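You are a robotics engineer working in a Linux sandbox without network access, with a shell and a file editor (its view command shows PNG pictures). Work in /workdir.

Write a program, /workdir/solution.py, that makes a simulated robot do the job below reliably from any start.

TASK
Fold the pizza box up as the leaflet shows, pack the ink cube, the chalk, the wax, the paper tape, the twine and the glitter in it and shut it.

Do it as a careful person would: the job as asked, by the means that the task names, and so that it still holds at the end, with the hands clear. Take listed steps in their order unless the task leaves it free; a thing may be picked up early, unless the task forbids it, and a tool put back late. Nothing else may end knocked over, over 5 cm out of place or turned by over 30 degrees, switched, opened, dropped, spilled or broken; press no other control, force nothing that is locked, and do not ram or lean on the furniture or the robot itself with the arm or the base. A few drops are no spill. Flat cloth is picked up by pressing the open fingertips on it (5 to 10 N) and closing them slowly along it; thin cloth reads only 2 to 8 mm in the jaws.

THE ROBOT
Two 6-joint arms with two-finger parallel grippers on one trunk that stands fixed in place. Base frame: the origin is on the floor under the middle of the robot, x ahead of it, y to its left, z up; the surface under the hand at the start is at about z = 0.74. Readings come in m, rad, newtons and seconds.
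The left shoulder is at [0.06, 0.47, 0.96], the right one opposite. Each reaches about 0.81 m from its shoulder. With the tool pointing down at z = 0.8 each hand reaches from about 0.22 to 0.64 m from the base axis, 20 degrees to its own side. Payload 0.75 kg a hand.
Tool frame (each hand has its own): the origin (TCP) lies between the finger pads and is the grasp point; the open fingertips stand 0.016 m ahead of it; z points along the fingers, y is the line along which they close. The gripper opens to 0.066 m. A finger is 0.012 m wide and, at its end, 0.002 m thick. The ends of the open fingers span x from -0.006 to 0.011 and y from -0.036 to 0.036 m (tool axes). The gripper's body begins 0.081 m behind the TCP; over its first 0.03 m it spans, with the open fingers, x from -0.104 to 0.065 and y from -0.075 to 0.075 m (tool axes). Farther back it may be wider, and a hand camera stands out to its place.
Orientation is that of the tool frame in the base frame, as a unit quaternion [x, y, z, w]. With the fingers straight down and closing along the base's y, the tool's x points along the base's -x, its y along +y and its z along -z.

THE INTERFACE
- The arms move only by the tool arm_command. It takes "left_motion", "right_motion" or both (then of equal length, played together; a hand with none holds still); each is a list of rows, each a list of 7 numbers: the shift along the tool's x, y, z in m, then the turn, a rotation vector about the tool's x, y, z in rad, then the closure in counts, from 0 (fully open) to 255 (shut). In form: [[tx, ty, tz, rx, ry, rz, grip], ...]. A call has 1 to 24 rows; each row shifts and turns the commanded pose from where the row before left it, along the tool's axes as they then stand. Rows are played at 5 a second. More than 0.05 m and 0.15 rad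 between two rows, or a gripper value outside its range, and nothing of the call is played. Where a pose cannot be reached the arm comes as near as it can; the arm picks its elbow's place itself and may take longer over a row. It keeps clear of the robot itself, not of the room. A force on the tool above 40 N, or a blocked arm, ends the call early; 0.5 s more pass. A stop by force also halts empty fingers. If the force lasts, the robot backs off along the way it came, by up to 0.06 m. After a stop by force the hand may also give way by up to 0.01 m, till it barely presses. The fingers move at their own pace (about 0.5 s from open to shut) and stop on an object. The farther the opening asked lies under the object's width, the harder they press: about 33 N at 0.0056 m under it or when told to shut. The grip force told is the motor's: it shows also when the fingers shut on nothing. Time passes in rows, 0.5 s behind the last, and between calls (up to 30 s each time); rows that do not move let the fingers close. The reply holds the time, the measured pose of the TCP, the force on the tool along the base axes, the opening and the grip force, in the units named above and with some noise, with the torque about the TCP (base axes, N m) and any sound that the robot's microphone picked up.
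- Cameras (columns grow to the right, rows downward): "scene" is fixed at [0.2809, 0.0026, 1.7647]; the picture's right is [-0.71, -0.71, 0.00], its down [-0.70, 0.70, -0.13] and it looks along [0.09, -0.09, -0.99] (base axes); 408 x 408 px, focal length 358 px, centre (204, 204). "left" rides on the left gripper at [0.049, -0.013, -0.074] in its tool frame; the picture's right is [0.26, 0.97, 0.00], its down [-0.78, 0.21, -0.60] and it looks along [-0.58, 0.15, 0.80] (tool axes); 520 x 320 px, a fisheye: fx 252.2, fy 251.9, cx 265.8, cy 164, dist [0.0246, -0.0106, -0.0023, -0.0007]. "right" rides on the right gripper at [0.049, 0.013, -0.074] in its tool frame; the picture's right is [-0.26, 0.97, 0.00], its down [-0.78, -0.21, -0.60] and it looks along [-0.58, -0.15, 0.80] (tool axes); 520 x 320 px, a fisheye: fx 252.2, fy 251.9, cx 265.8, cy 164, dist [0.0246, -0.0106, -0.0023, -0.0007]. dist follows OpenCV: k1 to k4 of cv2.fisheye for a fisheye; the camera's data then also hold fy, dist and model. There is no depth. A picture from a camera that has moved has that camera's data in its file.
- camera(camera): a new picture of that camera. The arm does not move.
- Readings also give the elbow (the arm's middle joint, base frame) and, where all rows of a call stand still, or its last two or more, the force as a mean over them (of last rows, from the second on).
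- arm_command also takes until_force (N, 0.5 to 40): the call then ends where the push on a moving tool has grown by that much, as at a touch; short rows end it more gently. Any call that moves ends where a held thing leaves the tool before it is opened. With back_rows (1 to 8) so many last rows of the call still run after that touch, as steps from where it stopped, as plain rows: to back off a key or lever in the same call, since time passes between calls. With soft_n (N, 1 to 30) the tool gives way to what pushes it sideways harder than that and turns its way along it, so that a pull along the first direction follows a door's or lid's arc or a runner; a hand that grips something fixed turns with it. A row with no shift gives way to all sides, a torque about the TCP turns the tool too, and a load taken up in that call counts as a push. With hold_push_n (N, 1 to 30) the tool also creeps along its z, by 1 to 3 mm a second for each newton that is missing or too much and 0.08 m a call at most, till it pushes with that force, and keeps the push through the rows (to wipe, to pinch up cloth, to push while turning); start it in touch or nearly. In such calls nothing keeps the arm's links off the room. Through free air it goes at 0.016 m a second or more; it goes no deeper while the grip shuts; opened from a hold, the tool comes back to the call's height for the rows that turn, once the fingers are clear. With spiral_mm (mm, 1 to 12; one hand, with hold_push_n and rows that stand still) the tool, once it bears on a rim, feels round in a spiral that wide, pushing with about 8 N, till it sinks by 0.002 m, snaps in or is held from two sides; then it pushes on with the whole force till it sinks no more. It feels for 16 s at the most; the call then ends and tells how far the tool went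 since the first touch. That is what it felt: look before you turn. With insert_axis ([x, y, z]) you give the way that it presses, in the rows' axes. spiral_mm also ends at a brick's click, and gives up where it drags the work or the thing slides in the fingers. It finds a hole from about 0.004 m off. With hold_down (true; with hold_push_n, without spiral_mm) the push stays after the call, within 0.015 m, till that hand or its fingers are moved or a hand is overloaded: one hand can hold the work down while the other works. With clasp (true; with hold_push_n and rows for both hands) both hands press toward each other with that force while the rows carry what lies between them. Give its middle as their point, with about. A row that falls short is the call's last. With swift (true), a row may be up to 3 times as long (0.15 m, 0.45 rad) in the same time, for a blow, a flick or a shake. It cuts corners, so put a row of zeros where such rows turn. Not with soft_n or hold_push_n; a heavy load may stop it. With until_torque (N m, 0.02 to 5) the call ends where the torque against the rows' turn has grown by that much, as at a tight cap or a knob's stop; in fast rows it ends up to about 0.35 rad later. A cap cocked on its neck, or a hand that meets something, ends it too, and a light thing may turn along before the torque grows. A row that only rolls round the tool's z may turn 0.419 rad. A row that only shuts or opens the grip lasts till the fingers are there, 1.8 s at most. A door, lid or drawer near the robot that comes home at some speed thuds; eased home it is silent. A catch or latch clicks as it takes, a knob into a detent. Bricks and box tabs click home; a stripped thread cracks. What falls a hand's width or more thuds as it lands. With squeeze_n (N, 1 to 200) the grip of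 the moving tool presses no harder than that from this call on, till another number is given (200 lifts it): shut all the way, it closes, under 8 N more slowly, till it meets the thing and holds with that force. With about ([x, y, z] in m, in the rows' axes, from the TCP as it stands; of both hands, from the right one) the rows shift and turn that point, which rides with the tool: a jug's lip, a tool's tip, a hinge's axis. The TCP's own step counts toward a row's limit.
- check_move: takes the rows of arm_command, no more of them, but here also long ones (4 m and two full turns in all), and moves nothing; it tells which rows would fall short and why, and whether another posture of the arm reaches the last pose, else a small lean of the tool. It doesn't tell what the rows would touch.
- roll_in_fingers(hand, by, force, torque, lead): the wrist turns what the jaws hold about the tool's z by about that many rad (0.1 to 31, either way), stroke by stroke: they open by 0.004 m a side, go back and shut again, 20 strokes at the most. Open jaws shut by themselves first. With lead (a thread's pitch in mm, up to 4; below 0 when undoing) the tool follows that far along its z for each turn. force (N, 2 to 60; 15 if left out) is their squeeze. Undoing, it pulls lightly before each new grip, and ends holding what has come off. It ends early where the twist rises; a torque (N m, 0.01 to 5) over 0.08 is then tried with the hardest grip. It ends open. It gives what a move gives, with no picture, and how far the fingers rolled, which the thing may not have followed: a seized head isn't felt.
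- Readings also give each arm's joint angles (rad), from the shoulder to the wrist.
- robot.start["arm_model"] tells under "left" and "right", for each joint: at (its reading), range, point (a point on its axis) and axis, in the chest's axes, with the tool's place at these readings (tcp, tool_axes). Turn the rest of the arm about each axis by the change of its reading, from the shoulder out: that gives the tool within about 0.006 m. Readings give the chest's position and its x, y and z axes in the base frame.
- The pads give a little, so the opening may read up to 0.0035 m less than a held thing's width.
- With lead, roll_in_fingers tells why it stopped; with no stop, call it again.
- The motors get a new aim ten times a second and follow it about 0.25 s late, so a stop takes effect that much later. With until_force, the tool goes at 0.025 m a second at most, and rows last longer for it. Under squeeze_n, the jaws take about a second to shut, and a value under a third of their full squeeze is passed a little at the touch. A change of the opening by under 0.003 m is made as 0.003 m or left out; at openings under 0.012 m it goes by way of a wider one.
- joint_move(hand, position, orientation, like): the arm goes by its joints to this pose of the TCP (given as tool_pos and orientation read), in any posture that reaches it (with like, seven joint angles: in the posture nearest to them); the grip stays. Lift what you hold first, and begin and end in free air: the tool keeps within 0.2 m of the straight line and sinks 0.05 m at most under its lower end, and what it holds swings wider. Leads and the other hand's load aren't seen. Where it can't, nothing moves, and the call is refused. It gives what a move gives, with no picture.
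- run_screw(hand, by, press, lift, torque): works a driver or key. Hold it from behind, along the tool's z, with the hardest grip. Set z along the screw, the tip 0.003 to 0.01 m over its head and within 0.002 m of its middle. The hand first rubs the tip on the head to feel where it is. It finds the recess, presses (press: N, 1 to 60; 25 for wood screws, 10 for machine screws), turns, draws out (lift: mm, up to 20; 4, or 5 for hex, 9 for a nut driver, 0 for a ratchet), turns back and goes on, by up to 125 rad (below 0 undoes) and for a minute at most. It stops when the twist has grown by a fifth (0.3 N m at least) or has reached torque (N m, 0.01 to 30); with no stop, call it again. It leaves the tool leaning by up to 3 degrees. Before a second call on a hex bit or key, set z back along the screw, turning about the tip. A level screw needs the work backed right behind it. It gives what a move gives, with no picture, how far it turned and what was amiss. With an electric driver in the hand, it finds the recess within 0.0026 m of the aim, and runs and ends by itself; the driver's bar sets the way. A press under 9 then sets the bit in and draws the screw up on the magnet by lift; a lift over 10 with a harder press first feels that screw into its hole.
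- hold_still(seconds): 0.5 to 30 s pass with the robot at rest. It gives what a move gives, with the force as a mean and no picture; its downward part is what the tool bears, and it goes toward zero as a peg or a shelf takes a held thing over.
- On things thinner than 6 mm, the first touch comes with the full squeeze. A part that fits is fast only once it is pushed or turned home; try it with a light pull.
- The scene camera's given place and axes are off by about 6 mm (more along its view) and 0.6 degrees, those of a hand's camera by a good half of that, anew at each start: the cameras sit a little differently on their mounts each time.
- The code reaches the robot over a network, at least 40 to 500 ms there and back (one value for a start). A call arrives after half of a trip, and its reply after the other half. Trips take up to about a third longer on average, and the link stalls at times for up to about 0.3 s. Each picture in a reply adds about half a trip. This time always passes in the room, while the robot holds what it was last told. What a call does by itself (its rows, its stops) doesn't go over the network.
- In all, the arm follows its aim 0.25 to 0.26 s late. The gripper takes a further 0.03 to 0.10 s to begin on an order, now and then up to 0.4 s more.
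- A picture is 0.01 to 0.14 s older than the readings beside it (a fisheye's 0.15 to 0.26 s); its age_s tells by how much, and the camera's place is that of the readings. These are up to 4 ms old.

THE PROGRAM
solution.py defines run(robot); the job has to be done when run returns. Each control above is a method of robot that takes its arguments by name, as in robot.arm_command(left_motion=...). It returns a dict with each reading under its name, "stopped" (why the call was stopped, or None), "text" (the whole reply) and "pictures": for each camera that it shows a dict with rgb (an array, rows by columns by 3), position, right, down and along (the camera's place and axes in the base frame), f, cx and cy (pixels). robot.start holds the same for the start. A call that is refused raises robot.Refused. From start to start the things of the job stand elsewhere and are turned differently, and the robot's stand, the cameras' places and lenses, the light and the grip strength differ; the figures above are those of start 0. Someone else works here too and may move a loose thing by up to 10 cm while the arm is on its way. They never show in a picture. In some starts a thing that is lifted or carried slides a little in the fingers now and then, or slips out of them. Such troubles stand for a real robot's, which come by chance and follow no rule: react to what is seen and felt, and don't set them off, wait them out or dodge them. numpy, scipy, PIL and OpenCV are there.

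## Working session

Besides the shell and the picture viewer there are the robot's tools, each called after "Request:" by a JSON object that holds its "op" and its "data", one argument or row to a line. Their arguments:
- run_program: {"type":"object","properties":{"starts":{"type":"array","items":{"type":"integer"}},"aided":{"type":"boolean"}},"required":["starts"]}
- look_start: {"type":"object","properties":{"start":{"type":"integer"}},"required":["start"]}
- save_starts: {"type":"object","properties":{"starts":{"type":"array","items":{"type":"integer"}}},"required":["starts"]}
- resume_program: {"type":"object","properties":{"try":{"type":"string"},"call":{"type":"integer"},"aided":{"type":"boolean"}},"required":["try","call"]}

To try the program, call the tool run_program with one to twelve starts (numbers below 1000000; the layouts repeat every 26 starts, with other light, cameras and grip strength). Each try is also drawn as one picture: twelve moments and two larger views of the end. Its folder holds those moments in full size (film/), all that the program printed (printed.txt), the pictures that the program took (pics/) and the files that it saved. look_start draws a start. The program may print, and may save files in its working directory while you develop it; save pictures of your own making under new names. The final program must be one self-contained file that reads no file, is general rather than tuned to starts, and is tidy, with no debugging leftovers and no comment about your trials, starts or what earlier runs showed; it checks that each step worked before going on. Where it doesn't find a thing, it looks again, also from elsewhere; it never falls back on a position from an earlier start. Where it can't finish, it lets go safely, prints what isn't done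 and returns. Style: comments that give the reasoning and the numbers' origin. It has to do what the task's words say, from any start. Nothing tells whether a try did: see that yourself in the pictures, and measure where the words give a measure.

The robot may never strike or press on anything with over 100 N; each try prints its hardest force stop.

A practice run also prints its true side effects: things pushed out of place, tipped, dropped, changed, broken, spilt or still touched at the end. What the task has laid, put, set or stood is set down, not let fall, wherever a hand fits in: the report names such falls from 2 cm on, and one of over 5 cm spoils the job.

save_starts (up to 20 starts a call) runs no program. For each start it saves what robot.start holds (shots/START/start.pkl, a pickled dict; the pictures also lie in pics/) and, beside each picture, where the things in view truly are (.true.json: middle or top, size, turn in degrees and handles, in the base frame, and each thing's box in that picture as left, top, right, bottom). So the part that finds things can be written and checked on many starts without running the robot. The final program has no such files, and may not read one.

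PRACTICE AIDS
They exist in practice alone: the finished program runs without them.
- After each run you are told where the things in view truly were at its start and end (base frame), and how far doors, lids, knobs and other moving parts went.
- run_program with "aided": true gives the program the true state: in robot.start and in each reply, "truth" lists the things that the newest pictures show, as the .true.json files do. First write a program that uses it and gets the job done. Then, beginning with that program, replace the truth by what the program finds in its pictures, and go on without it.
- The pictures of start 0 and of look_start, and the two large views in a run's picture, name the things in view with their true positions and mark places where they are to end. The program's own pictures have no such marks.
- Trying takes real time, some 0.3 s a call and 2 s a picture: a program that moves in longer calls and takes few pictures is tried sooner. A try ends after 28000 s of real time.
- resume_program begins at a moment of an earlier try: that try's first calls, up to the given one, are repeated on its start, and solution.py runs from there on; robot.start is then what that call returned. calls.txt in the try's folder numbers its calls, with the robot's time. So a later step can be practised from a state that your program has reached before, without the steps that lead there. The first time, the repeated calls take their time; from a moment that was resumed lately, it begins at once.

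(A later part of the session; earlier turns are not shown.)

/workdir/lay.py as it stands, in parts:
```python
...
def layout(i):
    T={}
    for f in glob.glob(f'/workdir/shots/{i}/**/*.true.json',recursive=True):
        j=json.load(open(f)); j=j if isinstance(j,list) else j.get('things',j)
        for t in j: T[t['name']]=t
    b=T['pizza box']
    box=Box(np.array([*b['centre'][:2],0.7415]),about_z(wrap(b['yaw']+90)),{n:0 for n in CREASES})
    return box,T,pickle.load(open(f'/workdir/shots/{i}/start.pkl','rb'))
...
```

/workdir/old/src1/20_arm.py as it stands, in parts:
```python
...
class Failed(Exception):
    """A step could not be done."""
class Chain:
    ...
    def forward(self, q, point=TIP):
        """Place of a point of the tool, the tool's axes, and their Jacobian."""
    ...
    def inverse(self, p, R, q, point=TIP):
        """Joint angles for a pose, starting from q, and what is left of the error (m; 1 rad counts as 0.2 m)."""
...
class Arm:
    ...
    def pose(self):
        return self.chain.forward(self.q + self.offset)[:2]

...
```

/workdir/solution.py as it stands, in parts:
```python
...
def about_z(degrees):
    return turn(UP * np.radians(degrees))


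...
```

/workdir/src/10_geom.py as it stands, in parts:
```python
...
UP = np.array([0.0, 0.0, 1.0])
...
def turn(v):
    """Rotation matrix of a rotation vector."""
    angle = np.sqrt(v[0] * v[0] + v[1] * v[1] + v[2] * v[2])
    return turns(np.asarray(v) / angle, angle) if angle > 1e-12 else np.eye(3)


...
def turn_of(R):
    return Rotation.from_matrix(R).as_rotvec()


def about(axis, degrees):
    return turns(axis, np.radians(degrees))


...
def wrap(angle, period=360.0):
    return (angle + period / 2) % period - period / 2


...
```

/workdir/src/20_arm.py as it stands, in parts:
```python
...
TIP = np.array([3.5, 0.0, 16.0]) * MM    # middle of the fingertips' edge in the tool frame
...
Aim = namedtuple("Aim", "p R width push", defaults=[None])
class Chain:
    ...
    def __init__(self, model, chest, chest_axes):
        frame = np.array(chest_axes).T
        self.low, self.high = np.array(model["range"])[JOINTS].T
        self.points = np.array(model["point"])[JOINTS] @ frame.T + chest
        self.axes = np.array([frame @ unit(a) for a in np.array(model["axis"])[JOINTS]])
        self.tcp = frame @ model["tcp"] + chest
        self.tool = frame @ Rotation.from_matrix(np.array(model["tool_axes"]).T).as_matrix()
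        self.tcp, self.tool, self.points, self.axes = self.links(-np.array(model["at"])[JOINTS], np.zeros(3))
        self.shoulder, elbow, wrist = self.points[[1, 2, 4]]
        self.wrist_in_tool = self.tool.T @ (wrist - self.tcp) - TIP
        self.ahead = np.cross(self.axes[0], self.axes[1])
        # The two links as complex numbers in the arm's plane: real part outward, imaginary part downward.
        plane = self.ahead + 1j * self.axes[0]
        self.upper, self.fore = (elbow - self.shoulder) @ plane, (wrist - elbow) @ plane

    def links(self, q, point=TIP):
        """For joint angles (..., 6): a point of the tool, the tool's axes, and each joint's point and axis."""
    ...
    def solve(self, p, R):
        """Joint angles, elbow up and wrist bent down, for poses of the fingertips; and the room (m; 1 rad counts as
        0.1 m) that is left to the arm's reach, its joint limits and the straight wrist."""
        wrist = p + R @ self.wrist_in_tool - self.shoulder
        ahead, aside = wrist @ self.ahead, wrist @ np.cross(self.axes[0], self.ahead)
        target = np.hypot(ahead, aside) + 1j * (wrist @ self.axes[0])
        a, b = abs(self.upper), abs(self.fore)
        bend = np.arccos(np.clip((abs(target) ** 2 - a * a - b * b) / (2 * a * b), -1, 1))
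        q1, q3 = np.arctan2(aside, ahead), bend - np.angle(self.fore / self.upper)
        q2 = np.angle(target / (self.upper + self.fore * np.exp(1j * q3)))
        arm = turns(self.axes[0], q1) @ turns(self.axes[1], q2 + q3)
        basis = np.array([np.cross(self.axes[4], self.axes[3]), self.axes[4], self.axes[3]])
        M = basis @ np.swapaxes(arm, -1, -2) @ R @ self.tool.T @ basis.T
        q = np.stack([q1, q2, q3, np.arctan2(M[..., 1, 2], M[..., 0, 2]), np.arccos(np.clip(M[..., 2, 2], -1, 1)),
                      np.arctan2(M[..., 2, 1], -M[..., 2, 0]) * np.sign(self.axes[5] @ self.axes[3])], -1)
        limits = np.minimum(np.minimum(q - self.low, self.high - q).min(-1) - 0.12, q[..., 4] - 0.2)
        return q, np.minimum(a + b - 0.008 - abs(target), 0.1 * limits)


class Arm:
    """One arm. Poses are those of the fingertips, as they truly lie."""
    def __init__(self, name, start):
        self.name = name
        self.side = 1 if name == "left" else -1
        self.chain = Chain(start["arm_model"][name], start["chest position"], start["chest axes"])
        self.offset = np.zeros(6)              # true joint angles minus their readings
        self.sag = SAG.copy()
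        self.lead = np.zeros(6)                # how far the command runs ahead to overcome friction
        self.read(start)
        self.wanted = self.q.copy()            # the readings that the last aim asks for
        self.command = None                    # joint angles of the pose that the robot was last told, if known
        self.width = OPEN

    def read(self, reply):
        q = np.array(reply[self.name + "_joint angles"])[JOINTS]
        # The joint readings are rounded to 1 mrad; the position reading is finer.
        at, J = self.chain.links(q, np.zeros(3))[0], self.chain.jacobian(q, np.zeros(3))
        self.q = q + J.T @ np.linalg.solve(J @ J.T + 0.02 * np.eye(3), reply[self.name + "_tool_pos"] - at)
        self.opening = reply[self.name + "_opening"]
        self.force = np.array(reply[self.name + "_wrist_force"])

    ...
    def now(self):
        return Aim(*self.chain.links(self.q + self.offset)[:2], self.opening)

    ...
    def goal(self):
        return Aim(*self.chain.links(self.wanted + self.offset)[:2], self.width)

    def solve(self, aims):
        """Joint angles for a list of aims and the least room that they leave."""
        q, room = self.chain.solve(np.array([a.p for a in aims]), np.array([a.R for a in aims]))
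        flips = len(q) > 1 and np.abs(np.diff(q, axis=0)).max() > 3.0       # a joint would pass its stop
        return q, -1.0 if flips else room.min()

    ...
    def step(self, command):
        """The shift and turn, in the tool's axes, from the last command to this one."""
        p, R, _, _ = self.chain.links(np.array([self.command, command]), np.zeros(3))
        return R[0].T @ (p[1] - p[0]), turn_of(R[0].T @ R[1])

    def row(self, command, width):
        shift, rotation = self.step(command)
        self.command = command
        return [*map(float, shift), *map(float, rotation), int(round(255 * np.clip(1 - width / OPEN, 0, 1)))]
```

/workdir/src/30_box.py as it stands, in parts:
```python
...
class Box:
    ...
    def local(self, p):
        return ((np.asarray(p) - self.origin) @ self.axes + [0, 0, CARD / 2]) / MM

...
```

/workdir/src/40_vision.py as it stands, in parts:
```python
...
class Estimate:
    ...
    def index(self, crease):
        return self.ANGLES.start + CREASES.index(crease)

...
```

```bash
cd /workdir && cat src/30_box.py src/40_vision.py src/50_hands.py src/dbg.py ex/c0.py lay.py mk.sh
```

```text
# ---------------------------------------------------------------- the box

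# The blank in its own frame (mm): origin in the middle of the floor panel, x toward the lid, y to the left.
# Measured from pictures of the flat blank. "+" is the left part of a pair, "-" the right one.
CARD = 3 * MM
HALF_X, HALF_Y, WALL = 69.0, 86.5, 39.0


def _both(half):
    return half + _mirror(half)


def _mirror(outline):
    return [(x, -y) for x, y in outline[::-1]]


def _panels():
    """Name: (parent, a point of the crease, its axis, outline)."""
    panels = {"floor": (None, None, None, _both([(-69, 86.5), (69, 86.5)])),
              "front": ("floor", (-69, 0), (0, 1), _both([(-108, 86), (-69, 86)])),
              "top": ("front", (-108, 0), (0, 1), _both([(-115, 84), (-108, 84)])),
              "inner": ("top", (-115, 0), (0, 1),
                        _both([(-152, 31), (-155, 33), (-155, 63), (-152, 65), (-152, 81), (-115, 84)])),
              "back": ("floor", (69, 0), (0, -1), _both([(69, 86), (108, 86)])),
              "lid": ("back", (108, 0), (0, -1), _both([(108, 82.5), (237, 82.5)])),
              "flap": ("lid", (237, 0), (0, -1), _both([(237, 76), (268, 66)]))}
    for sign, mark, shape in ((1, "+", list), (-1, "-", _mirror)):
        panels["side" + mark] = ("floor", (0, sign * 86.5), (sign, 0),
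                                 shape([(-65.5, 86.5), (65.5, 86.5), (65.5, 125.5), (-65.5, 125.5)]))
        panels["front ear" + mark] = ("side" + mark, (-65.5, 0), (0, 1),
                                      shape([(-65.5, 90), (-65.5, 124), (-94, 124), (-116, 114), (-116, 90)]))
        panels["back ear" + mark] = ("side" + mark, (65.5, 0), (0, -1),
                                     shape([(65.5, 90), (112.5, 90), (112.5, 114), (93, 124), (65.5, 124)]))
        panels["wing" + mark] = ("lid", (0, sign * 82.5), (sign, 0),
                                 shape([(115, 82.5), (230, 82.5), (218, 113.5), (150, 113.5), (131, 102), (120, 92)]))
    return panels


PANELS = _panels()
NAMES = list(PANELS)
CREASES = NAMES[1:]


def panel_frames(angles):
    """Where each panel lies in the box frame (z = 0 in the middle of the floor's card) at these crease angles."""
    frames = {"floor": (np.eye(3), np.zeros(3))}
    for name in CREASES:
        parent, point, axis, _ = PANELS[name]
        r = turn(np.radians(angles[name]) * np.array([*axis, 0.0]))
        c = np.array([*point, 0.0]) * MM
        R, t = frames[parent]
        frames[name] = (R @ r, t + R @ (c - r @ c))
    return frames


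def _along_outline(name, step, phase):
    """Points on a panel's outline and the outline's direction there."""
    corners = np.array([(*c, 0.0) for c in PANELS[name][3]])
    points, ways = [], []
    for a, b in zip(corners, np.roll(corners, -1, 0)):
        count = max(1, int(np.linalg.norm(b - a) / step))
        for s in (np.arange(count) + phase) / count:
            points.append((a + (b - a) * s) * MM)
            ways.append(unit(b - a))
    return np.array(points), np.array(ways)


RINGS = {name: _along_outline(name, 10, 0.0)[0] for name in NAMES}
_rims = [_along_outline(name, 4, 0.5) for name in NAMES]
RIM_POINTS = np.vstack([points for points, _ in _rims])
RIM_WAYS = np.vstack([ways for _, ways in _rims])
RIM_PANEL = np.concatenate([np.full(len(points), i) for i, (points, _) in enumerate(_rims)])


class Box:
    """The box as it is believed to lie: pose of its floor and crease angles in degrees."""

    def __init__(self, origin, axes, angles):
        self.origin, self.axes, self.angles = origin, axes, angles
        frames = panel_frames(angles)
        self.turns = np.array([axes @ frames[name][0] for name in NAMES])
        self.shifts = np.array([axes @ frames[name][1] + origin for name in NAMES])

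    def place(self, points, panels):
        """Points of the flat blank, each on its panel, in the base frame."""
        return np.einsum("nij,nj->ni", self.turns[panels], points) + self.shifts[panels]

    def on(self, name, points):
        i = NAMES.index(name)
        return np.asarray(points) @ self.turns[i].T + self.shifts[i]

    def at(self, x, y, z):
        """A point given in mm in the box frame, z counted from the table."""
        return self.origin + self.axes @ np.array([x * MM, y * MM, z * MM - CARD / 2])

    def local(self, p):
        return ((np.asarray(p) - self.origin) @ self.axes + [0, 0, CARD / 2]) / MM

    @property
    def yaw(self):
        return np.degrees(np.arctan2(self.axes[1, 0], self.axes[0, 0]))


# ---------------------------------------------------------------- pictures

class View:
    """A camera's lens, place and axes (columns: right, down, along)."""

    def __init__(self, picture, position=None, axes=None):
        self.picture = picture
        self.shape = picture["rgb"].shape[:2]
        self.position = np.array(picture["position"]) if position is None else position
        self.axes = np.array([picture[k] for k in ("right", "down", "along")]).T if axes is None else axes

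    def project(self, points):
        c, d = self.picture, (points - self.position) @ self.axes
        x, y, z = d[..., 0], d[..., 1], d[..., 2]
        if c.get("model") != "fisheye":
            return np.stack([c["cx"] + c["f"] * x / z, c["cy"] + c["f"] * y / z], -1)
        r = np.hypot(x, y) + 1e-12
        t = np.arctan2(r, z)
        t2, k = np.minimum(t * t, 2.5), c["dist"]
        scale = t * (1 + t2 * (k[0] + t2 * (k[1] + t2 * (k[2] + t2 * k[3])))) / r
        return np.stack([c["cx"] + c["f"] * scale * x, c["cy"] + c["fy"] * scale * y], -1)

    def moved(self, x):
        """The view shifted by x[:3] and turned about itself by x[3:] (base axes)."""
        return View(self.picture, self.position + x[:3], turn(x[3:]) @ self.axes)


def sample(image, uv):
    uv = uv.astype(np.float32)
    if uv.ndim == 2:
        return sample(image, uv[:, None])[:, 0]
    return cv2.remap(image, uv[..., 0], uv[..., 1], cv2.INTER_LINEAR)


class Colours:
    """What the edge finders need of a picture. Pink card has more red and blue than green; table and wood do not."""

    def __init__(self, rgb):
        f = cv2.GaussianBlur(rgb.astype(np.float32), (0, 0), 0.7)
        red, green, blue = f[..., 0], f[..., 1], f[..., 2]
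        self.light = f.mean(-1)
        self.chroma = red + blue - 2 * green
        self.pink = np.log((red + 4) * (blue + 4) / (green + 4) ** 2)


def box_mask(view, box):
    mask = np.zeros(view.shape, np.uint8)
    for name in NAMES:
        for z in (-CARD / 2, 0, CARD / 2):
            uv = view.project(box.on(name, RINGS[name] + [0, 0, z]))
            cv2.fillPoly(mask, [np.round(np.clip(uv, -2000, 2000) * 8).astype(np.int32)], 1, shift=3)
    return mask


def silhouette(view, box):
    """Points of the card's rim that show against the background: blank point, panel, pixel, outward normal."""
    mask = box_mask(view, box).astype(np.float32)
    half = np.array([0, 0, CARD / 2])
    upper, lower, ahead = (view.project(box.place(RIM_POINTS + d, RIM_PANEL))
                           for d in (half, -half, half + RIM_WAYS * MM))
    way = ahead - upper
    way /= np.linalg.norm(way, axis=1)[:, None] + 1e-12
    found = []
    for sign in (1, -1):
        normal = sign * np.c_[way[:, 1], -way[:, 0]]
        top = ((upper - lower) * normal).sum(1) > 0
        uv = np.where(top[:, None], upper, lower)
        keep = ((sample(mask, uv + 2 * normal) < 0.2) & (sample(mask, uv + 3.5 * normal) < 0.2)
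                & (sample(mask, uv - 1.5 * normal) > 0.8)
                & (uv > 4).all(1) & (uv < np.array(view.shape[::-1]) - 5).all(1))
        points = RIM_POINTS + np.outer(np.where(top, 1, -1), half)
        found.append((points[keep], RIM_PANEL[keep], uv[keep], normal[keep]))
    return [np.concatenate(part) for part in zip(*found)]


def best_peak(score, slope, steps):
    """Per row, the step of the best-scored peak of the slope, refined by a parabola; and whether there is one."""
    score = score.copy()
    score[:, 1:-1] *= (slope[:, 1:-1] >= slope[:, :-2]) & (slope[:, 1:-1] >= slope[:, 2:])
    score[:, [0, -1]] = 0
    rows, j = np.arange(len(score)), np.clip(score.argmax(1), 1, len(steps) - 2)
    a, b, c = slope[rows, j - 1], slope[rows, j], slope[rows, j + 1]
    return steps[j] + 0.5 * np.clip(0.5 * (a - c) / (a - 2 * b + c - 1e-6), -1, 1), score[rows, j] > 0


def card_edges(colours, uv, normal, reach):
    """How far along each normal pink gives way to a background that is not a dark part of the robot."""
    steps = np.arange(-reach - 3, reach + 3.01, 0.5)
    line = uv[:, None] + steps[None, :, None] * normal[:, None]
    chroma, light, pink = (sample(m, line) for m in (colours.chroma, colours.light, colours.pink))
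    slope = chroma[:, 4:-8] - chroma[:, 8:-4]
    good = ((pink[:, :-12] > 0.3) & (pink[:, 12:] < 0.25) & (slope > 8)
            & (light[:, 12:] > 0.8 * light[:, :-12]) & (light[:, :-12] > 45))
    return best_peak(good * slope / (1 + (steps[6:-6] / reach) ** 2), slope, steps[6:-6])


def _finger_rim():
    """Points and directions on the outline of the open fingers' last 2 cm as their camera sees it (tool frame)."""
    a, b = np.array([8.7, 33, 16]), np.array([-1.7, 33, 16])
    points, ways = [], []
    for p, q, count in ((a + [2.35, 13.9, -20], a, 8), (a, b, 6), (b, b + [-6.95, 1.83, -20], 8)):
        for s in np.linspace(0.18, 0.82, count):
            points += [(p + (q - p) * s) * MM * [1, side, 1] for side in (1, -1)]
            ways += [unit(q - p) * [side, 1, side] for side in (1, -1)]
    return np.array(points), np.array(ways)


FINGER_POINTS, FINGER_WAYS = _finger_rim()


def finger_edges(colours, view, reach):
    """Where the dark fingers end in a view that is given in the tool frame: pixel, normal, found."""
    uv = view.project(FINGER_POINTS)
    way = view.project(FINGER_POINTS + FINGER_WAYS * MM) - uv
    normal = np.c_[-way[:, 1], way[:, 0]] / np.linalg.norm(way, axis=1)[:, None]
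    steps = np.arange(-reach - 2, reach + 2.01, 0.5)
    light = sample(colours.light, uv[:, None] + steps[None, :, None] * normal[:, None])
    slope = light[:, 6:-2] - light[:, 2:-6]
    shift, found = best_peak(slope * (slope > 15) * (light[:, :-8] < 75), slope, steps[4:-4])
    return uv + shift[:, None] * normal, normal, found


def mount(side):
    """Place and axes of a hand's camera in the tool frame, as the robot's description gives them."""
    along = unit([-0.5765, side * 0.1523, 0.8028])
    down = unit(np.cross(along, [side * 0.2554, 0.9668, 0.0]))
    return np.array([48.5, -side * 12.8, -74.0]) * MM, np.array([np.cross(down, along), down, along]).T


# ---------------------------------------------------------------- the estimate

class Estimate:
    """One Gaussian belief about all that is not known exactly: each arm's joint offsets, each camera's error, the
    pose of the box and its crease angles. Every picture refines all of it by the box's outline."""

    JOINT = {"left": slice(0, 6), "right": slice(6, 12)}
    CAMERA = {"left": slice(12, 18), "right": slice(18, 24), "scene": slice(24, 30)}
    POSE = slice(30, 36)                 # shift, then tilts about the base's x and y, then yaw
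    ANGLES = slice(36, 36 + len(CREASES))

    def __init__(self, arms):
        self.arms = arms
        self.mean = np.zeros(self.ANGLES.stop)
        self.mean[self.POSE][2] = TABLE_Z + CARD / 2
        joints = [0.015, 0.015, 0.015, 0.04, 0.04, 0.04]
        hand_camera = [0.0035] * 3 + [0.005] * 3
        self.cov = np.diag(np.array(2 * joints + 2 * hand_camera + [0.008] * 3 + [0.011] * 3
                                    + [0.03, 0.03, 0.001, 0.002, 0.002, 0.1] + [0.005] * len(CREASES)) ** 2)

    def box(self, mean=None):
        mean = self.mean if mean is None else mean
        pose = mean[self.POSE]
        return Box(pose[:3].copy(), turn([pose[3], pose[4], 0]) @ turn(UP * pose[5]),
                   dict(zip(CREASES, np.degrees(mean[self.ANGLES]))))

    def index(self, crease):
        return self.ANGLES.start + CREASES.index(crease)

    def forget(self, index, value, spread):
        self.mean[index] = value
        self.cov[index, :] = self.cov[:, index] = 0
        self.cov[index, index] = spread ** 2

    def expect(self, crease, degrees, spread):
        self.forget(self.index(crease), np.radians(degrees), np.radians(spread))

    def spread(self, crease):
        return np.degrees(np.sqrt(self.cov[self.index(crease), self.index(crease)]))

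    def loosen(self, shift, yaw):
        """The box may have moved by about so much (m, degrees)."""
        for i, spread in ((0, shift), (1, shift), (5, np.radians(yaw))):
            self.cov[self.POSE.start + i, self.POSE.start + i] += spread ** 2

    def view(self, camera, picture, mean=None, q=None):
        """The camera as it truly lay; for a hand's camera q are the joint readings (found from the picture)."""
        mean = self.mean if mean is None else mean
        error = mean[self.CAMERA[camera]]
        if camera == "scene":
            return View(picture).moved(error)
        arm = self.arms[camera]
        q = self.joints_at(camera, picture) if q is None else q
        position, axes = mount(arm.side)
        p, R, _ = arm.chain.forward(q + mean[self.JOINT[camera]], position + error[:3])
        return View(picture, p, R @ turn(error[3:]) @ axes)

    def joints_at(self, camera, picture):
        arm, given = self.arms[camera], View(picture)
        position, axes = mount(arm.side)
        tool = Rotation.from_matrix(given.axes @ axes.T).as_matrix()
        return arm.chain.inverse(given.position, tool, arm.q, position)[0]

    def see_fingers(self, camera, picture):
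        """Refine a hand camera's place on its mount by where it shows the wide open fingers."""
        colours, part = Colours(picture["rgb"]), self.CAMERA[camera]
        position, axes = mount(self.arms[camera].side)
        mean = self.mean.copy()

        def view(error):
            return View(picture, position + error[:3], turn(error[3:]) @ axes)

        for reach in (24, 14, 8, 5, 3):
            target, normal, found = finger_edges(colours, view(mean[part]), reach)

            def residual(error):
                return ((view(error).project(FINGER_POINTS) - target) * normal).sum(1)[found]

            for _ in range(3):
                r = residual(mean[part])
                J = np.zeros((len(r), len(mean)))
                J[:, part] = np.transpose([residual(mean[part] + 1e-5 * e) - r for e in np.eye(6)]) / 1e-5
                mean, cov = gauss_newton(self.mean, self.cov, mean, r, J, max(0.6, reach / 5))
        if (np.abs(r) < 1).sum() < 26:
            return False
        self.mean, self.cov = mean, cov
        return True

    def see_box(self, camera, picture, reaches=(12, 8, 5, 3, 3)):
        """Fit the belief to the box's outline in a picture. Gives the share of the expected outline that was found."""
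        colours, size = Colours(picture["rgb"]), len(self.mean)
        q = None if camera == "scene" else self.joints_at(camera, picture)
        # Six more unknowns hold for this picture alone: play in the joints moves the camera a little.
        play = np.array([0.0005] * 3 + [0.002] * 3) * (0.2 if camera == "scene" else 1.0)
        prior, prior_cov = np.r_[self.mean, np.zeros(6)], np.diag(np.r_[np.zeros(size), play ** 2])
        prior_cov[:size, :size] = self.cov
        mean = prior.copy()
        own = [*range(size)[self.CAMERA[camera]], *range(size, size + 6)]
        if q is not None:
            own += range(size)[self.JOINT[camera]]

        def view(m):
            return self.view(camera, picture, m, q).moved(m[size:])

        def nudged(i):
            m = mean.copy()
            m[i] += 1e-5
            return m

        for reach in reaches:
            points, panels, uv, normal = silhouette(view(mean), self.box(mean))
            if len(points) < 10:
                return 0.0
            shift, found = card_edges(colours, uv, normal, reach)
            if found.sum() < 10:
                return 0.0
            target = (uv + shift[:, None] * normal)[found]
            points, panels, normal = points[found], panels[found], normal[found]
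            for repeat in range(3):
                seen_from, places = view(mean), self.box(mean).place(points, panels)
                r = ((seen_from.project(places) - target) * normal).sum(1)
                if repeat == 0:
                    J = np.zeros((len(r), len(mean)))
                    for i in own:
                        J[:, i] = ((view(nudged(i)).project(places) - target) * normal).sum(1) - r
                    for i in range(self.POSE.start, size):
                        there = self.box(nudged(i)).place(points, panels)
                        J[:, i] = ((seen_from.project(there) - target) * normal).sum(1) - r
                    J /= 1e-5
                mean, cov = gauss_newton(prior, prior_cov, mean, r, J, max(0.6, reach / 5))
        self.last = (view(mean), self.box(mean), target, r)
        self.mean, self.cov = mean[:size], cov[:size, :size]
        for name, arm in self.arms.items():
            arm.offset = self.mean[self.JOINT[name]].copy()
        return (np.abs(r) < 1.2).sum() / len(found)


def gauss_newton(prior, prior_cov, mean, residual, J, noise):
    """One step toward the best fit. Far residuals count little; neighbours on an edge count as a third each."""
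    weight = 1 / (1 + (residual / noise) ** 2) / noise ** 2 / 3
    information = np.linalg.inv(prior_cov)
    cov = np.linalg.inv(information + J.T @ (J * weight[:, None]))
    return mean - cov @ (J.T @ (weight * residual) + information @ (mean - prior)), (cov + cov.T) / 2


# ---------------------------------------------------------------- moving

class Hands:
    """Both arms and the robot that moves them."""

    def __init__(self, robot):
        self.robot = robot
        self.arms = {name: Arm(name, robot.start) for name in ("left", "right")}
        self.left, self.right = self.arms["left"], self.arms["right"]
        self.heard = ""

    def take(self, reply):
        for arm in self.arms.values():
            arm.read(reply)
        self.reply = reply
        return reply

    def jump(self, arm, p, R):
        """Go to a pose in free air by the robot's own planner. This also sets the command to a known pose."""
        q = arm.posture(p, R)
        command = q - arm.offset - arm.sag
        at, axes, _ = arm.chain.forward(command, np.zeros(3))
        self.take(self.robot.joint_move(hand=arm.name, position=at.tolist(),
                                        orientation=Rotation.from_matrix(axes).as_quat().tolist(),
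                                        like=np.insert(command, 2, 0.0).tolist()))
        arm.command, arm.goal, arm.lead = command, (p, R), np.zeros(6)

    def follow(self, paths, rest=0, **options):
        """Play a list of poses for one or both arms together, one pose a row, then `rest` rows that stand still."""
        commands = {arm: arm.commands(poses) if poses else [arm.command] for arm, poses in paths.items()}
        length = max(len(c) for c in commands.values()) + rest
        rows = {arm: [] for arm in paths}
        for i in range(length):
            aims = {arm: c[min(i, len(c) - 1)] for arm, c in commands.items()}
            parts = int(np.ceil(max(max(arm.stride(arm.command, q) for arm, q in aims.items()), 1e-6)))
            for part in range(parts, 0, -1):
                for arm, q in aims.items():
                    rows[arm].append(arm.row(arm.command + (q - arm.command) / part))
        count = len(next(iter(rows.values())))
        for i in range(0, count, 24):
            motions = {arm.name + "_motion": r[i:i + 24] for arm, r in rows.items()}
            reply = self.take(self.robot.arm_command(**motions, **options))
            if reply["stopped"]:
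                break
        return reply

    def move(self, arm, p, R=None, step=0.03, rest=0):
        return self.follow({arm: arm.line(p, arm.goal[1] if R is None else R, step)}, rest)

    def settle(self, arm, within=0.001, tries=3):
        """In free air: learn what is left of the servo's error and take it out."""
        for _ in range(tries):
            if np.linalg.norm(arm.pose()[0] - arm.goal[0]) < within:
                break
            error = arm.q + arm.offset - arm.chain.inverse(*arm.goal, arm.q + arm.offset)[0]
            pushing = arm.lead * error < 0          # these joints stopped short on their way
            arm.sag += np.clip(error, -0.01, 0.01) * np.where(pushing, 0.8, 0.4)
            self.follow({arm: [arm.goal]})

    def set_grip(self, arm, width, **options):
        arm.grip = int(round(255 * (1 - width / OPEN_WIDTH)))
        return self.follow({arm: []}, **options)

    def picture(self, camera):
        return self.robot.camera(camera=camera)["pictures"][camera]


# ---- development helpers
import pickle
np.set_printoptions(precision=1, suppress=True, linewidth=200)
TN = {"right side": "side-", "left side": "side+", "right back ear": "back ear-", "left back ear": "back ear+",
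      "right front ear": "front ear-", "left front ear": "front ear+", "right lid wing": "wing-", "left lid wing": "wing+",
      "back wall": "back", "front wall": "front", "wall top": "top", "inner wall": "inner", "lid": "lid", "lid flap": "flap"}


def truth_of(reply):
    out = {}
    for t in reply.get("truth") or []:
        n = t["name"]
        if n == "pizza box":
            out["box"] = (*t["centre"], wrap(t["yaw"] + 90), t["tilt"])
        elif n.startswith("pizza box ") and "now" in t:
            out[TN.get(n[10:], n[10:])] = t["now"]
    return out


def draw(view, box, tg=None, sc=2):
    im = cv2.resize(view.picture["rgb"][..., ::-1], None, fx=sc, fy=sc, interpolation=cv2.INTER_CUBIC)
    for n in NAMES:
        uv = view.project(box.on(n, RINGS[n]))
        cv2.polylines(im, [np.round(np.clip((uv + 0.5) * sc - 0.5, -4000, 4000) * 8).astype("i4")], True, (255, 128, 0), 1, cv2.LINE_AA, 3)
    if tg is not None:
        for u in tg:
            cv2.circle(im, tuple(np.round((u + 0.5) * sc - 0.5).astype(int)), 1, (0, 200, 0), -1)
    return im


class Counting:
    def __init__(self, robot):
        self._r, self.n, self.start, self.Refused, self.truth = robot, 0, robot.start, robot.Refused, {}
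        self.log = []

    def __getattr__(self, name):
        def call(**kw):
            r = getattr(self._r, name)(**kw)
            self.n += 1
            self.truth = truth_of(r)
            self.all_truth = r.get("truth")
            if r.get("stopped"):
                print("   !! call", self.n, name, "stopped:", r["stopped"])
            extra = [k for k in r if k not in self.start and k not in ("taken", "truth", "pictures") and "joints allow" not in k and "mean force" not in k and "stop" not in k]
            for k in extra:
                print("   !! call", self.n, k, ":", r[k])
            return r
        return call


def _register():
    import sys, types
    m = types.ModuleType("devsol")
    for k, v in list(globals().items()):
        if isinstance(v, type) and v.__module__ in ("<run_path>", "__main__", "solution", "devsol", __name__):
            v.__module__ = "devsol"
            setattr(m, k, v)
    sys.modules["devsol"] = m


def save_state(name, robot, obj):
    _register()
    H = obj[0] if isinstance(obj, tuple) else obj.hands
    keep, H.robot = H.robot, None
    pickle.dump((robot.n, obj), open(name + ".pkl", "wb"))
    H.robot = keep
    print("checkpoint", name, "call", robot.n)


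def load_state(path, robot):
    _register()
    robot.n, obj = pickle.load(open(path, "rb"))
    H = obj[0] if isinstance(obj, tuple) else obj.hands
    H.robot = robot
    return obj


LOG = []
_take = Hands.take
def _logged(self, reply):
    r = _take(self, reply)
    LOG.append({n: (a.command.copy(), a.q.copy(), np.r_[reply[n + "_wrist_force"], reply[n + "_torque"]], a.chain.forward(a.q, np.zeros(3))[2]) for n, a in self.arms.items()})
    return r
Hands.take = _logged
def save_log(): pickle.dump(LOG, open("log.pkl", "wb"))


def calibrate(robot):
    H = Hands(robot); E = Estimate(H.arms); L, R = H.left, H.right
    tb = truth_of(robot.start)["box"]
    E.mean[E.POSE] = [tb[0], tb[1], 0.7415, 0, 0, np.radians(tb[3])]
    box = E.box()
    for arm in (L, R): H.jump(arm, np.array([0.3, arm.side * 0.36, 0.93]), attitude(0, 0, 0))
    for arm in (L, R):
        s = arm.side
        for (x, y, z), hd, lean, back in (((20, 80, 130), -s * 60, 25, -s * 60), ((-20, 90, 90), -s * 90, 35, s*0), ((90, 60, 110), -s * 50, 20, -s * 150), ((-60, 30, 70), -s * 60, 15, -s*20)):
            H.move(arm, box.at(x, s * y, z), attitude(hd, lean, back), rest=1)
            H.settle(arm)
            pic = H.picture(arm.name); E.see_fingers(arm.name, pic)
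            share = E.see_box(arm.name, pic, (30, 20, 12, 8, 5, 3, 3))
            box = E.box()
        H.move(arm, np.array([0.3, arm.side * 0.3, 0.88]), attitude(0, 0, 0))
    print(E.see_box("scene", H.picture("scene")), box.origin * 1000, box.yaw)
    return H, E
import json,glob,pickle,numpy as np
exec(open('/workdir/src/10_geom.py').read()+open('/workdir/src/20_arm.py').read()+open('/workdir/src/30_box.py').read())
def layout(i):
    T={}
    for f in glob.glob(f'/workdir/shots/{i}/**/*.true.json',recursive=True):
        j=json.load(open(f)); j=j if isinstance(j,list) else j.get('things',j)
        for t in j: T[t['name']]=t
    b=T['pizza box']
    box=Box(np.array([*b['centre'][:2],0.7415]),about_z(wrap(b['yaw']+90)),{n:0 for n in CREASES})
    return box,T,pickle.load(open(f'/workdir/shots/{i}/start.pkl','rb'))
if __name__=='__main__':
  for i in range(26):
    box,T,s=layout(i)
    P=np.vstack([box.on(n,RINGS[n]) for n in NAMES])
    print(i,np.round(box.origin[:2],3),round(box.yaw),'xmin %.3f xmax %.3f'%(P[:,0].min(),P[:,0].max()),'tab mid %.3f'%box.at(-152,0,0)[0],s['chest position'],np.round(s['arm_model']['left']['point'][0],3), [ (np.round(T[n]['centre'][:2],2).tolist(),round(T[n]['yaw'])) for n in ('first narrow board','second narrow board') if n in T])
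#!/bin/bash
# usage: mk.sh experiment.py  -> solution.py
cd /workdir; cat src/[0-9]*.py src/dbg.py "$@" > solution.py; python3 -m py_compile solution.py
```

```bash
cd /workdir && cat ex/e3.py; cat an6.py; ls v | head -50; cat shots/0/pics/*scene*.true.json | head -150 | tr -d ' \n' | cut -c1-3500
```

```text
def run(robot):
    robot = Counting(robot)
    H, E = load_state("/workdir/runs/010_start0/ready.pkl", robot); L, R = H.left, H.right
    for a in (L, R): a.wanted = a.q.copy()
    box = E.box()
    def tip(): 
        p, R_ = L.pose(); return box.local(p + R_[:, 1] * np.sign(R_[:, 1] @ box.axes[:, 1]) * L.opening / 2)
    def st(tag): print(tag, tip(), L.force, robot.truth.get("side+"), robot.truth.get("box")[:2])
    def go(p, step=0.004, **k): H.move(L, p - out * 0.033, A, step=step, **k)
    H.follow({R: [(R.pose()[0], R.goal[1], -UP * f) for f in (8, 12, 15)]}); print(box.local(R.pose()[0]), R.force)
    H.move(L, box.at(0, 135, 30)); H.set_grip(L, 0.066)
    def P(th, r, off): 
        t = np.radians(th); return box.at(0, 86.5 + r * np.cos(t) + off * np.sin(t), z0 + r * np.sin(t) - off * np.cos(t))
    def F(th, n, fx): 
        t = np.radians(th); return box.axes @ [fx, -np.cos(t) * n, 0]
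    for lean, N, fx in ((5, 8, 0), (8, 8, 0), (12, 8, 0)):
        print("=====", lean, N, fx)
        A = attitude(box.yaw - 90, lean, box.yaw)
        out = A[:, 1] * np.sign(A[:, 1] @ box.axes[:, 1])
        go(box.at(0, 134, 15), 0.02); go(box.at(0, 132, 6), 0.02); H.settle(L)
        for z in (3, 1, 0, -1):
            go(box.at(0, 132, z))
        z0 = tip()[2]; st("table")
        H.follow({L: [(P(0, 41, 0) - out * 0.033, A, F(0, n, fx * n / N) - UP * 1) for n in np.linspace(0, N, 7)]}); st("push")
        r = tip()[1] - 86.5
        last = 0
        for th in range(3, 60, 3):
            H.follow({L: [(P(th, r, 0) - out * 0.033, A, F(th, N, fx))]}); st(th)
            if robot.truth.get("side+") < last - 1 or robot.truth.get("side+") > 17: break
            last = robot.truth.get("side+")
        H.follow({L: [(P(th, r, 0) - out * 0.033, A, UP * 0)]})
        go(box.at(0, 134, 20)); st("off")
    save_log()
from lay import *
exec(open('/workdir/src/40_vision.py').read())
ims=[]
for i in range(26):
    box,T,s=layout(i)
    v=View(s['pictures']['scene'])
    xs=0.85-np.arange(0,290)*0.0025; ys=0.45-np.arange(360)*0.0025
    P=np.stack([*np.meshgrid(xs,ys,indexing='ij'),np.full((290,360),0.74)],-1)
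    im=sample(s['pictures']['scene']['rgb'][...,::-1].copy(),v.project(P))
    im=np.clip(255*(im/255.)**1.5,0,255).astype('u1')
    for x in (0.6,0.7): cv2.line(im,(0,int((0.85-x)/0.0025)),(359,int((0.85-x)/0.0025)),(255,128,0),1)
    cv2.putText(im,str(i),(3,280),0,0.8,(0,0,255),2); ims.append(im)
ims+= [ims[0]*0]*4
cv2.imwrite('v/m.png',np.vstack([np.hstack(ims[i:i+5]) for i in range(0,30,5)])[:-0 or None])
all.png
blank.png
m.png
m2.png
s0.png
s1.png
{"time_s":0.0,"things":[{"name":"pizzabox","centre":[0.36,-0.014,0.741],"size":[0.173,0.138,0.003],"yaw":-94.0,"tilt":0,"foot_top_z":[0.74,0.743],"box":[152,190,229,266]},{"name":"inkcube","centre":[0.562,0.249,0.757],"size":[0.032,0.032,0.019],"yaw":103.0,"tilt":0,"foot_top_z":[0.748,0.767],"box":[65,235,82,250]},{"name":"pizzaboxinside","top":[0.361,-0.014,0.743],"size":[0.146,0.101],"yaw":-94.0},{"name":"chalk","centre":[0.491,0.226,0.757],"size":[0.036,0.024,0.018],"yaw":108.0,"tilt":0,"foot_top_z":[0.748,0.766]},{"name":"wax","centre":[0.42,0.203,0.757],"size":[0.036,0.024,0.018],"yaw":113.0,"tilt":0,"foot_top_z":[0.748,0.766]},{"name":"papertape","centre":[0.436,-0.245,0.757],"size":[0.035,0.035,0.018],"yaw":116.0,"tilt":0,"foot_top_z":[0.748,0.766]},{"name":"twine","centre":[0.372,-0.283,0.757],"size":[0.034,0.034,0.019],"yaw":121.0,"tilt":0,"foot_top_z":[0.748,0.767]},{"name":"glitter","centre":[0.307,-0.321,0.757],"size":[0.034,0.034,0.019],"yaw":126.0,"tilt":0,"foot_top_z":[0.748,0.767],"box":[273,159,285,171]},{"name":"pizzaboxrightside","centre":[0.353,-0.12,0.741],"moves":"turns","axis":[-1.0,0.06,0.0],"pivot":[0.354,-0.1,0.741],"now":0.0,"shut_open":[90.0,0.0],"box":[198,187,239,225]},{"name":"pizzaboxrightbackear","centre":[0.441,-0.125,0.741],"handles":[[0.457,-0.122,0.741]],"moves":"turns","axis":[-0.06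,-1.0,0.0],"pivot":[0.418,-0.125,0.741],"now":0.0,"shut_open":[90.0,0.0],"box":[189,178,201,190]},{"name":"secondnarrowboard","centre":[0.372,-0.283,0.744],"size":[0.085,0.24,0.008],"yaw":121.0,"tilt":0,"foot_top_z":[0.74,0.748],"box":[216,153,296,184]},{"name":"pizzaboxrightfrontear","centre":[0.263,-0.114,0.741],"handles":[[0.245,-0.109,0.741]],"moves":"turns","axis":[0.06,1.0,0.0],"pivot":[0.287,-0.116,0.741],"now":0.0,"shut_open":[90.0,0.0],"box":[229,217,247,237]},{"name":"pizzaboxrightlidwing","centre":[0.528,-0.121,0.741],"handles":[[0.536,-0.131,0.741]],"moves":"turns","axis":[-1.0,0.06,0.0],"pivot":[0.526,-0.107,0.741],"now":0.0,"shut_open":[90.0,0.0],"box":[161,147,188,179]},{"name":"pizzaboxbackwall","centre":[0.448,-0.02,0.741],"moves":"turns","axis":[-0.06,-1.0,0.0],"pivot":[0.429,-0.018,0.741],"now":-0.0,"shut_open":[90.0,0.0],"box":[143,180,197,229]},{"name":"pizzaboxleftside","centre":[0.366,0.092,0.741],"moves":"turns","axis":[1.0,-0.06,0.0],"pivot":[0.365,0.072,0.741],"now":0.0,"shut_open":[90.0,0.0],"box":[142,230,183,275]},{"name":"pizzaboxleftfrontear","centre":[0.277,0.097,0.741],"handles":[[0.258,0.09,0.741]],"moves":"turns","axis":[0.06,1.0,0.0],"pivot":[0.301,0.097,0.741],"now":0.0,"shut_open":[90.0,0.0],"box":[173,266,193,285]}]}
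```

View /workdir/start0/pics/000_scene.png

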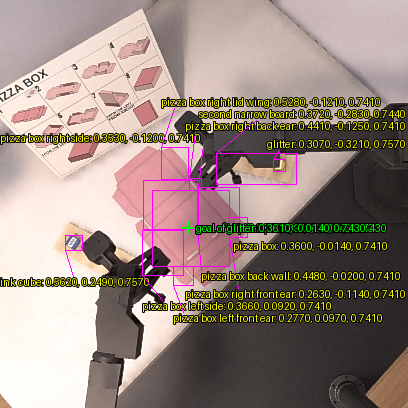

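```bash
cd /workdir && python3 - <<'E'
import re
s=open('src/20_arm.py').read()
s=s.replace("""        self.ahead = np.cross(self.axes[0], self.axes[1])
        # The two links as complex numbers in the arm's plane: real part outward, imaginary part downward.
        plane = self.ahead + 1j * self.axes[0]
""","""        self.down = -np.sign(self.axes[0, 2]) * self.axes[0]
        self.ahead = np.cross(self.down, self.axes[1])
        # The two links as complex numbers in the arm's plane: real part outward, imaginary part downward.
        plane = self.ahead + 1j * self.down
""")
s=s.replace("target = np.hypot(ahead, aside) + 1j * (wrist @ self.axes[0])","target = np.hypot(ahead, aside) + 1j * (wrist @ self.down)")
open('src/20_arm.py','w').write(s)
s=open('lay.py').read()
s=s.replace("about_z(wrap(b['yaw']+90))","about(UP,wrap(b['yaw']+90))").replace("+open('/workdir/src/30_box.py').read()","+open('/workdir/src/25_hull.py').read()+open('/workdir/src/30_box.py').read()")
open('lay.py','w').write(s)
E
cat > t_ik.py <<'E'
from lay import *
np.set_printoptions(precision=4,suppress=True,linewidth=200)
for i in (0,5,11):
  box,T,s=layout(i)
  for n in ('left','right'):
    a=Arm(n,s); c=a.chain
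    if i==0: print(c.axes, c.upper,c.fore,c.low,c.high)
    rng=np.random.default_rng(0)
    q=a.q+rng.normal(0,0.3,(200,6))
    p,R,_,_=c.links(q)
    q2,room=c.solve(p,R)
    p2,R2,_,_=c.links(q2)
    print(n,np.abs(q2-q).max(0),np.abs(p2-p).max(), np.abs(R2-R).max(), a.now.p-s[n+'_tool_pos'])
E
python3 t_ik.py
```

```text
[[ 0.      0.     -1.    ]
 [-0.      1.      0.    ]
 [-0.      1.      0.    ]
 [ 0.0001 -0.     -1.    ]
 [ 0.      1.      0.0001]
 [ 0.0001  0.     -1.    ]] (0.05952867106857281-0.29998157826058147j) (-2.1843510637724315e-05-0.30000643151718265j) [-3.0543 -1.8151  0.0349 -3.0543 -1.8326 -3.0543] [3.0543 1.2217 3.1067 3.0543 2.1991 3.0543]
left [0.0002 0.0004 0.0009 0.0002 0.0005 0.0002] 7.056823885759345e-05 0.0003313426434341238 [-0.0036  0.0002 -0.016 ]
[[ 0.      0.      1.    ]
 [-0.0001  1.      0.    ]
 [-0.0001  1.      0.    ]
 [ 0.     -0.0001  1.    ]
 [-0.0001  1.      0.    ]
 [ 0.     -0.      1.    ]] (0.05956138929223851-0.30003531588446153j) (6.595529826889136e-05-0.29996282286777953j) [-3.0543 -1.8151  0.0349 -3.0543 -1.8326 -3.0543] [3.0543 1.2217 3.1067 3.0543 2.1991 3.0543]
right [0.0002 0.0003 0.0005 0.0002 0.0003 0.0003] 9.928025830080456e-05 0.00027812196119625376 [-0.0037 -0.0002 -0.0159]
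left [0.0002 0.0002 0.0005 0.0005 0.0003 0.0002] 3.598169411400676e-05 0.0002592691127973612 [-0.0037  0.0002 -0.0159]
right [0.0002 0.0006 0.0012 0.0003 0.0006 0.0003] 0.00012454347315313252 0.00014263672527553561 [-0.0037 -0.0002 -0.016 ]
left [0.0003 0.0004 0.0008 0.0003 0.0003 0.0003] 7.260296068897776e-05 0.0001430435670872754 [-0.0037  0.0002 -0.016 ]
right [0.0005 0.0008 0.0017 0.0003 0.0008 0.0004] 0.00010274277916838548 1.8316080495794917e-05 [-0.0037 -0.0002 -0.016 ]
```

```bash
cd /workdir && cat > t_lay.py <<'E'
from lay import *
N=['first narrow board','second narrow board','ink cube','chalk','wax','paper tape','twine','glitter']
for i in range(26):
    box,T,s=layout(i)
    print(i,np.round(box.origin[:2],3),round(box.yaw),' '.join((f"({box.local(T[n]['centre'])[0]:.0f},{box.local(T[n]['centre'])[1]:.0f}"+(f",{wrap(T[n]['yaw']+90-box.yaw,180):.0f})" if 'board' in n else ')')) if n in T else '-' for n in N), [ (k,T[k]['centre']) for k in T if k not in N and not k.startswith('pizza')])
E
python3 t_lay.py
```

```text
0 [ 0.36  -0.014] -4 - (31,-268,35) (183,276) (114,249) (45,221) (92,-225) (31,-268) (-31,-310) []
1 [0.375 0.051] 18 - - (282,163) (213,194) (144,224) (125,-247) (91,-313) (56,-380) []
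2 [0.355 0.036] -7 (86,268,30) (75,-273,-62) (21,231) (86,268) (151,306) (39,-207) (75,-273) (111,-339) []
3 [ 0.345 -0.082] -6 - (99,-220,26) (15,361) (67,306) (119,251) (165,-187) (99,-220) (31,-253) []
4 [0.375 0.039] -10 (56,268,-21) - (127,242) (56,268) (-13,294) (56,-198) (131,-206) (205,-214) []
5 [ 0.363 -0.042] 31 (212,248,6) (-70,-230,-17) (137,240) (212,248) (286,256) (2,-252) (-70,-230) (-141,-208) []
6 [ 0.305 -0.106] 22 (204,255,3) - (131,251) (204,255) (279,259) (41,-352) (95,-301) (149,-248) []
7 [ 0.312 -0.066] 37 - (-125,-245,21) (235,271) (181,218) (129,165) (-195,-272) (-125,-245) (-55,-219) []
8 [0.327 0.049] -9 - (179,-240,53) (168,214) (100,245) (31,276) (224,-180) (179,-240) (134,-300) []
9 [0.313 0.031] -30 (-33,247,20) - (-103,221) (-33,247) (37,272) (370,-194) (295,-187) (220,-179) []
10 [0.35 0.01] 23 (230,175,-19) (-73,-251,-26) (301,151) (230,175) (158,199) (-140,-220) (-73,-251) (-6,-284) []
11 [0.342 0.032] -8 (102,292,-24) (121,-246,-59) (171,262) (102,292) (33,323) (82,-181) (121,-246) (160,-310) []
12 [0.36  0.059] -7 (-40,251,-39) - (17,204) (-40,251) (-98,298) (165,-193) (184,-266) (203,-338) []
13 [0.37 0.01] 34 - - (349,213) (278,190) (207,167) (-49,-185) (-96,-244) (-143,-303) []
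14 [0.348 0.047] 8 (227,166,-11) - (154,181) (227,166) (301,152) (185,-227) (164,-299) (142,-370) []
15 [ 0.378 -0.116] -19 (-79,208,14) (113,-214,-14) (-152,190) (-79,208) (-6,225) (40,-196) (113,-214) (186,-232) []
16 [ 0.397 -0.113] -32 - (112,-252,-22) (22,339) (-37,294) (-97,247) (43,-223) (112,-252) (181,-281) []
17 [0.351 0.067] 10 (121,193,13) - (48,175) (121,193) (194,211) (-2,-355) (65,-320) (131,-286) []
18 [ 0.369 -0.066] -16 (58,219,19) - (129,244) (58,219) (-12,195) (246,-280) (171,-287) (96,-294) []
19 [ 0.345 -0.093] 17 - - (323,116) (258,154) (195,192) (53,-280) (112,-325) (172,-370) [('yellow gift box', [0.62, 0.668, 0.774])]
20 [0.306 0.015] -3 - - (165,199) (123,262) (82,324) (234,-208) (216,-281) (198,-354) []
21 [ 0.372 -0.04 ] -19 - (120,-198,-10) (-42,393) (-35,318) (-29,243) (45,-184) (120,-198) (193,-211) []
22 [0.342 0.054] -14 (-51,250,11) - (-125,236) (-51,250) (22,264) (226,-290) (153,-272) (81,-253) []
23 [ 0.365 -0.168] 17 (190,288,-10) - (116,301) (190,288) (264,275) (123,-229) (49,-227) (-26,-224) []
24 [ 0.344 -0.001] 10 - (58,-284,-27) (13,262) (80,228) (147,194) (-9,-250) (58,-284) (125,-317) []
25 [ 0.349 -0.035] 15 - (71,-290,45) (105,209) (106,283) (107,358) (19,-344) (71,-290) (125,-237) []
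```

```bash
cd /workdir && cat > src/50_hands.py <<'E'


# ---------------------------------------------------------------- moving

def line(start, end, step=0.03):
    """Aims on the straight way from one aim to another, the last included."""
    rotation = turn_of(end.R @ start.R.T)
    count = int(max(np.linalg.norm(end.p - start.p) / step, np.linalg.norm(rotation) / 0.12)) + 1
    return [Aim(start.p + (end.p - start.p) * s, turn(rotation * s) @ start.R,
                start.width + (end.width - start.width) * s, end.push) for s in np.arange(1, count + 1) / count]


def swing(arm, start, end):
    """Aims on the way that turns each joint evenly from one aim to another."""
    (a, b), _ = arm.chain.solve(np.array([start.p, end.p]), np.array([start.R, end.R]))
    count = int(np.abs(b - a).max() / 0.11) + 1
    places, axes, _, _ = arm.chain.links(np.linspace(a, b, count + 1)[1:])
    return [Aim(p, R, end.width) for p, R in zip(places, axes)]


def raised(aim, height):
    return Aim(aim.p + UP * height, aim.R, aim.width)


class Hands:
    """Both arms and the robot that moves them."""

    def __init__(self, robot):
        self.robot = robot
        self.arms = {name: Arm(name, robot.start) for name in ("left", "right")}
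        self.left, self.right = self.arms["left"], self.arms["right"]
        self.heard = ""

    def other(self, arm):
        return self.right if arm is self.left else self.left

    def take(self, reply):
        for arm in self.arms.values():
            arm.read(reply)
        return reply

    def jump(self, arm, aim):
        """Go to an aim in free air by the robot's own planner. This also sets the command to a known pose."""
        arm.wanted = arm.solve([aim])[0][0] - arm.offset
        arm.command, arm.lead = arm.wanted - arm.sag, np.zeros(6)
        at, axes, _, _ = arm.chain.links(arm.command, np.zeros(3))
        self.take(self.robot.joint_move(hand=arm.name, position=at.tolist(),
                                        orientation=Rotation.from_matrix(axes).as_quat().tolist(),
                                        like=np.insert(arm.command, 2, 0.0).tolist()))
        arm.in_step = True

    def follow(self, paths, rest=0, **options):
        """Play a list of aims for one or both arms together, one a row, then `rest` rows that stand still."""
        commands = {arm: arm.commands(aims) for arm, aims in paths.items()}
        rows = {arm: [] for arm in paths}
        for i in range(max(map(len, commands.values())) + rest):
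            due = {arm: c[min(i, len(c) - 1)] for arm, c in commands.items()}
            sizes = [np.linalg.norm(arm.step(q), axis=1) / [0.045, 0.135] for arm, (q, _) in due.items()]
            for left in range(int(np.max(sizes)) + 1, 0, -1):
                for arm, (q, width) in due.items():
                    rows[arm].append(arm.row(arm.command + (q - arm.command) / left, width))
        for i in range(0, max(map(len, rows.values())), 24):
            motions = {arm.name + "_motion": r[i:i + 24] for arm, r in rows.items()}
            reply = self.take(self.robot.arm_command(**motions, **options))
            if reply["stopped"] or "out of reach" in reply["text"]:
                # The robot has dropped its command and starts anew from about where the hands are.
                for arm in paths:
                    arm.wanted, arm.command, arm.in_step = arm.q.copy(), arm.q - arm.sag, False
                raise Failed(f"the move was stopped: {reply['stopped'] or 'out of reach'}")
        return reply

    def move(self, arm, *aims, step=0.03, **options):
        """Go straight from aim to aim."""
        return self.follow({arm: sum((line(a, b, step) for a, b in zip((arm.goal, *aims), aims)), [])}, **options)

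    def settle(self, arm, within=0.001):
        """In free air: learn what is left of the servo's error and take it out."""
        for _ in range(3):
            if np.linalg.norm(arm.now.p - arm.goal.p) < within:
                break
            error = arm.q - arm.wanted
            short = arm.lead * error < 0            # these joints stopped short on their way
            arm.sag += np.clip(error, -0.01, 0.01) * np.where(short, 0.8, 0.4)
            self.follow({arm: [arm.goal]})

    def picture(self, camera):
        return self.robot.camera(camera=camera)["pictures"][camera]
E
python3 - <<'E'
s=open('/workdir/src/40_vision.py').read()
s=s.replace("p, R, _ = arm.chain.forward(q + mean[self.JOINT[camera]], position + error[:3])","p, R, _, _ = arm.chain.links(q + mean[self.JOINT[camera]], position + error[:3])")
s=s.replace("return arm.chain.inverse(given.position, tool, arm.q, position)[0]","return arm.chain.solve(given.position + tool @ (TIP - position), tool)[0]")
open('/workdir/src/40_vision.py','w').write(s)
s=open('/workdir/src/20_arm.py').read()
s=s.replace("""        self.command = None                    # joint angles of the pose that the robot was last told, if known
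""","""        self.command = self.q - self.sag       # joint angles of the pose that the robot was last told
        self.in_step = False                   # whether that is known exactly
""")
open('/workdir/src/20_arm.py','w').write(s)
s=open('/workdir/src/dbg.py').read()
s=s[:s.index("LOG = []")]
open('/workdir/src/dbg.py','w').write(s)
E
grep -n "out of reach" runs/020_start0/printed.txt | head -3; tail -5 runs/020_start0/calls.txt | cut -c1-400; cat ex/e4.py | head -30
```

```text
133 37.8 s check_move
134 38.0 s check_move
135 38.2 s check_move
136 38.5 s check_move
137 38.6 s check_move
import re
def run(robot):
    H = Hands(robot); L, R = H.left, H.right
    H.jump(R, np.array([0.3, -0.4, 0.93]), attitude(0, 0, 0))
    def probe(A, start, way, grip):
        lo, step = 0.0, 0.008
        for _ in range(2):
            p0, R0, _ = L.chain.forward(L.command, np.zeros(3))
            rows = []
            for i in range(24):
                p1 = start + way * (lo + step * i) - A @ TIP
                rows.append([*map(float, R0.T @ (p1 - p0)), *map(float, turn_of(R0.T @ A)), grip]); p0, R0 = p1, A
            t = robot.check_move(left_motion=rows)["text"]
            m = re.findall(r"\(row (\d+): ([^;)]*)", t)
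            if not m: return np.full(3, np.nan)
            if "body" not in m[0][1]: print(t); return np.full(3, np.nan)
            lo += step * (int(m[0][0]) - 2); step = 0.0005
        return (start + way * lo) * 1000
    for width in (0.066, 0):
      for back in ((-90, 0, -180) if width else (-90,)):
        A = attitude(0, 0, back)
        H.jump(L, np.array([0.33, 0.1, 0.85]), A); H.set_grip(L, width)
        print(width, back, "top", probe(A, np.array([0.1, 0.1, 0.9]), -UP, L.grip))
        print([(int(z * 1000), round(probe(A, np.array([0.31, 0.1, z]), np.array([-1.0, 0, 0]), L.grip)[0], 1)) for z in np.arange(0.83, 0.689, -0.01)])
```

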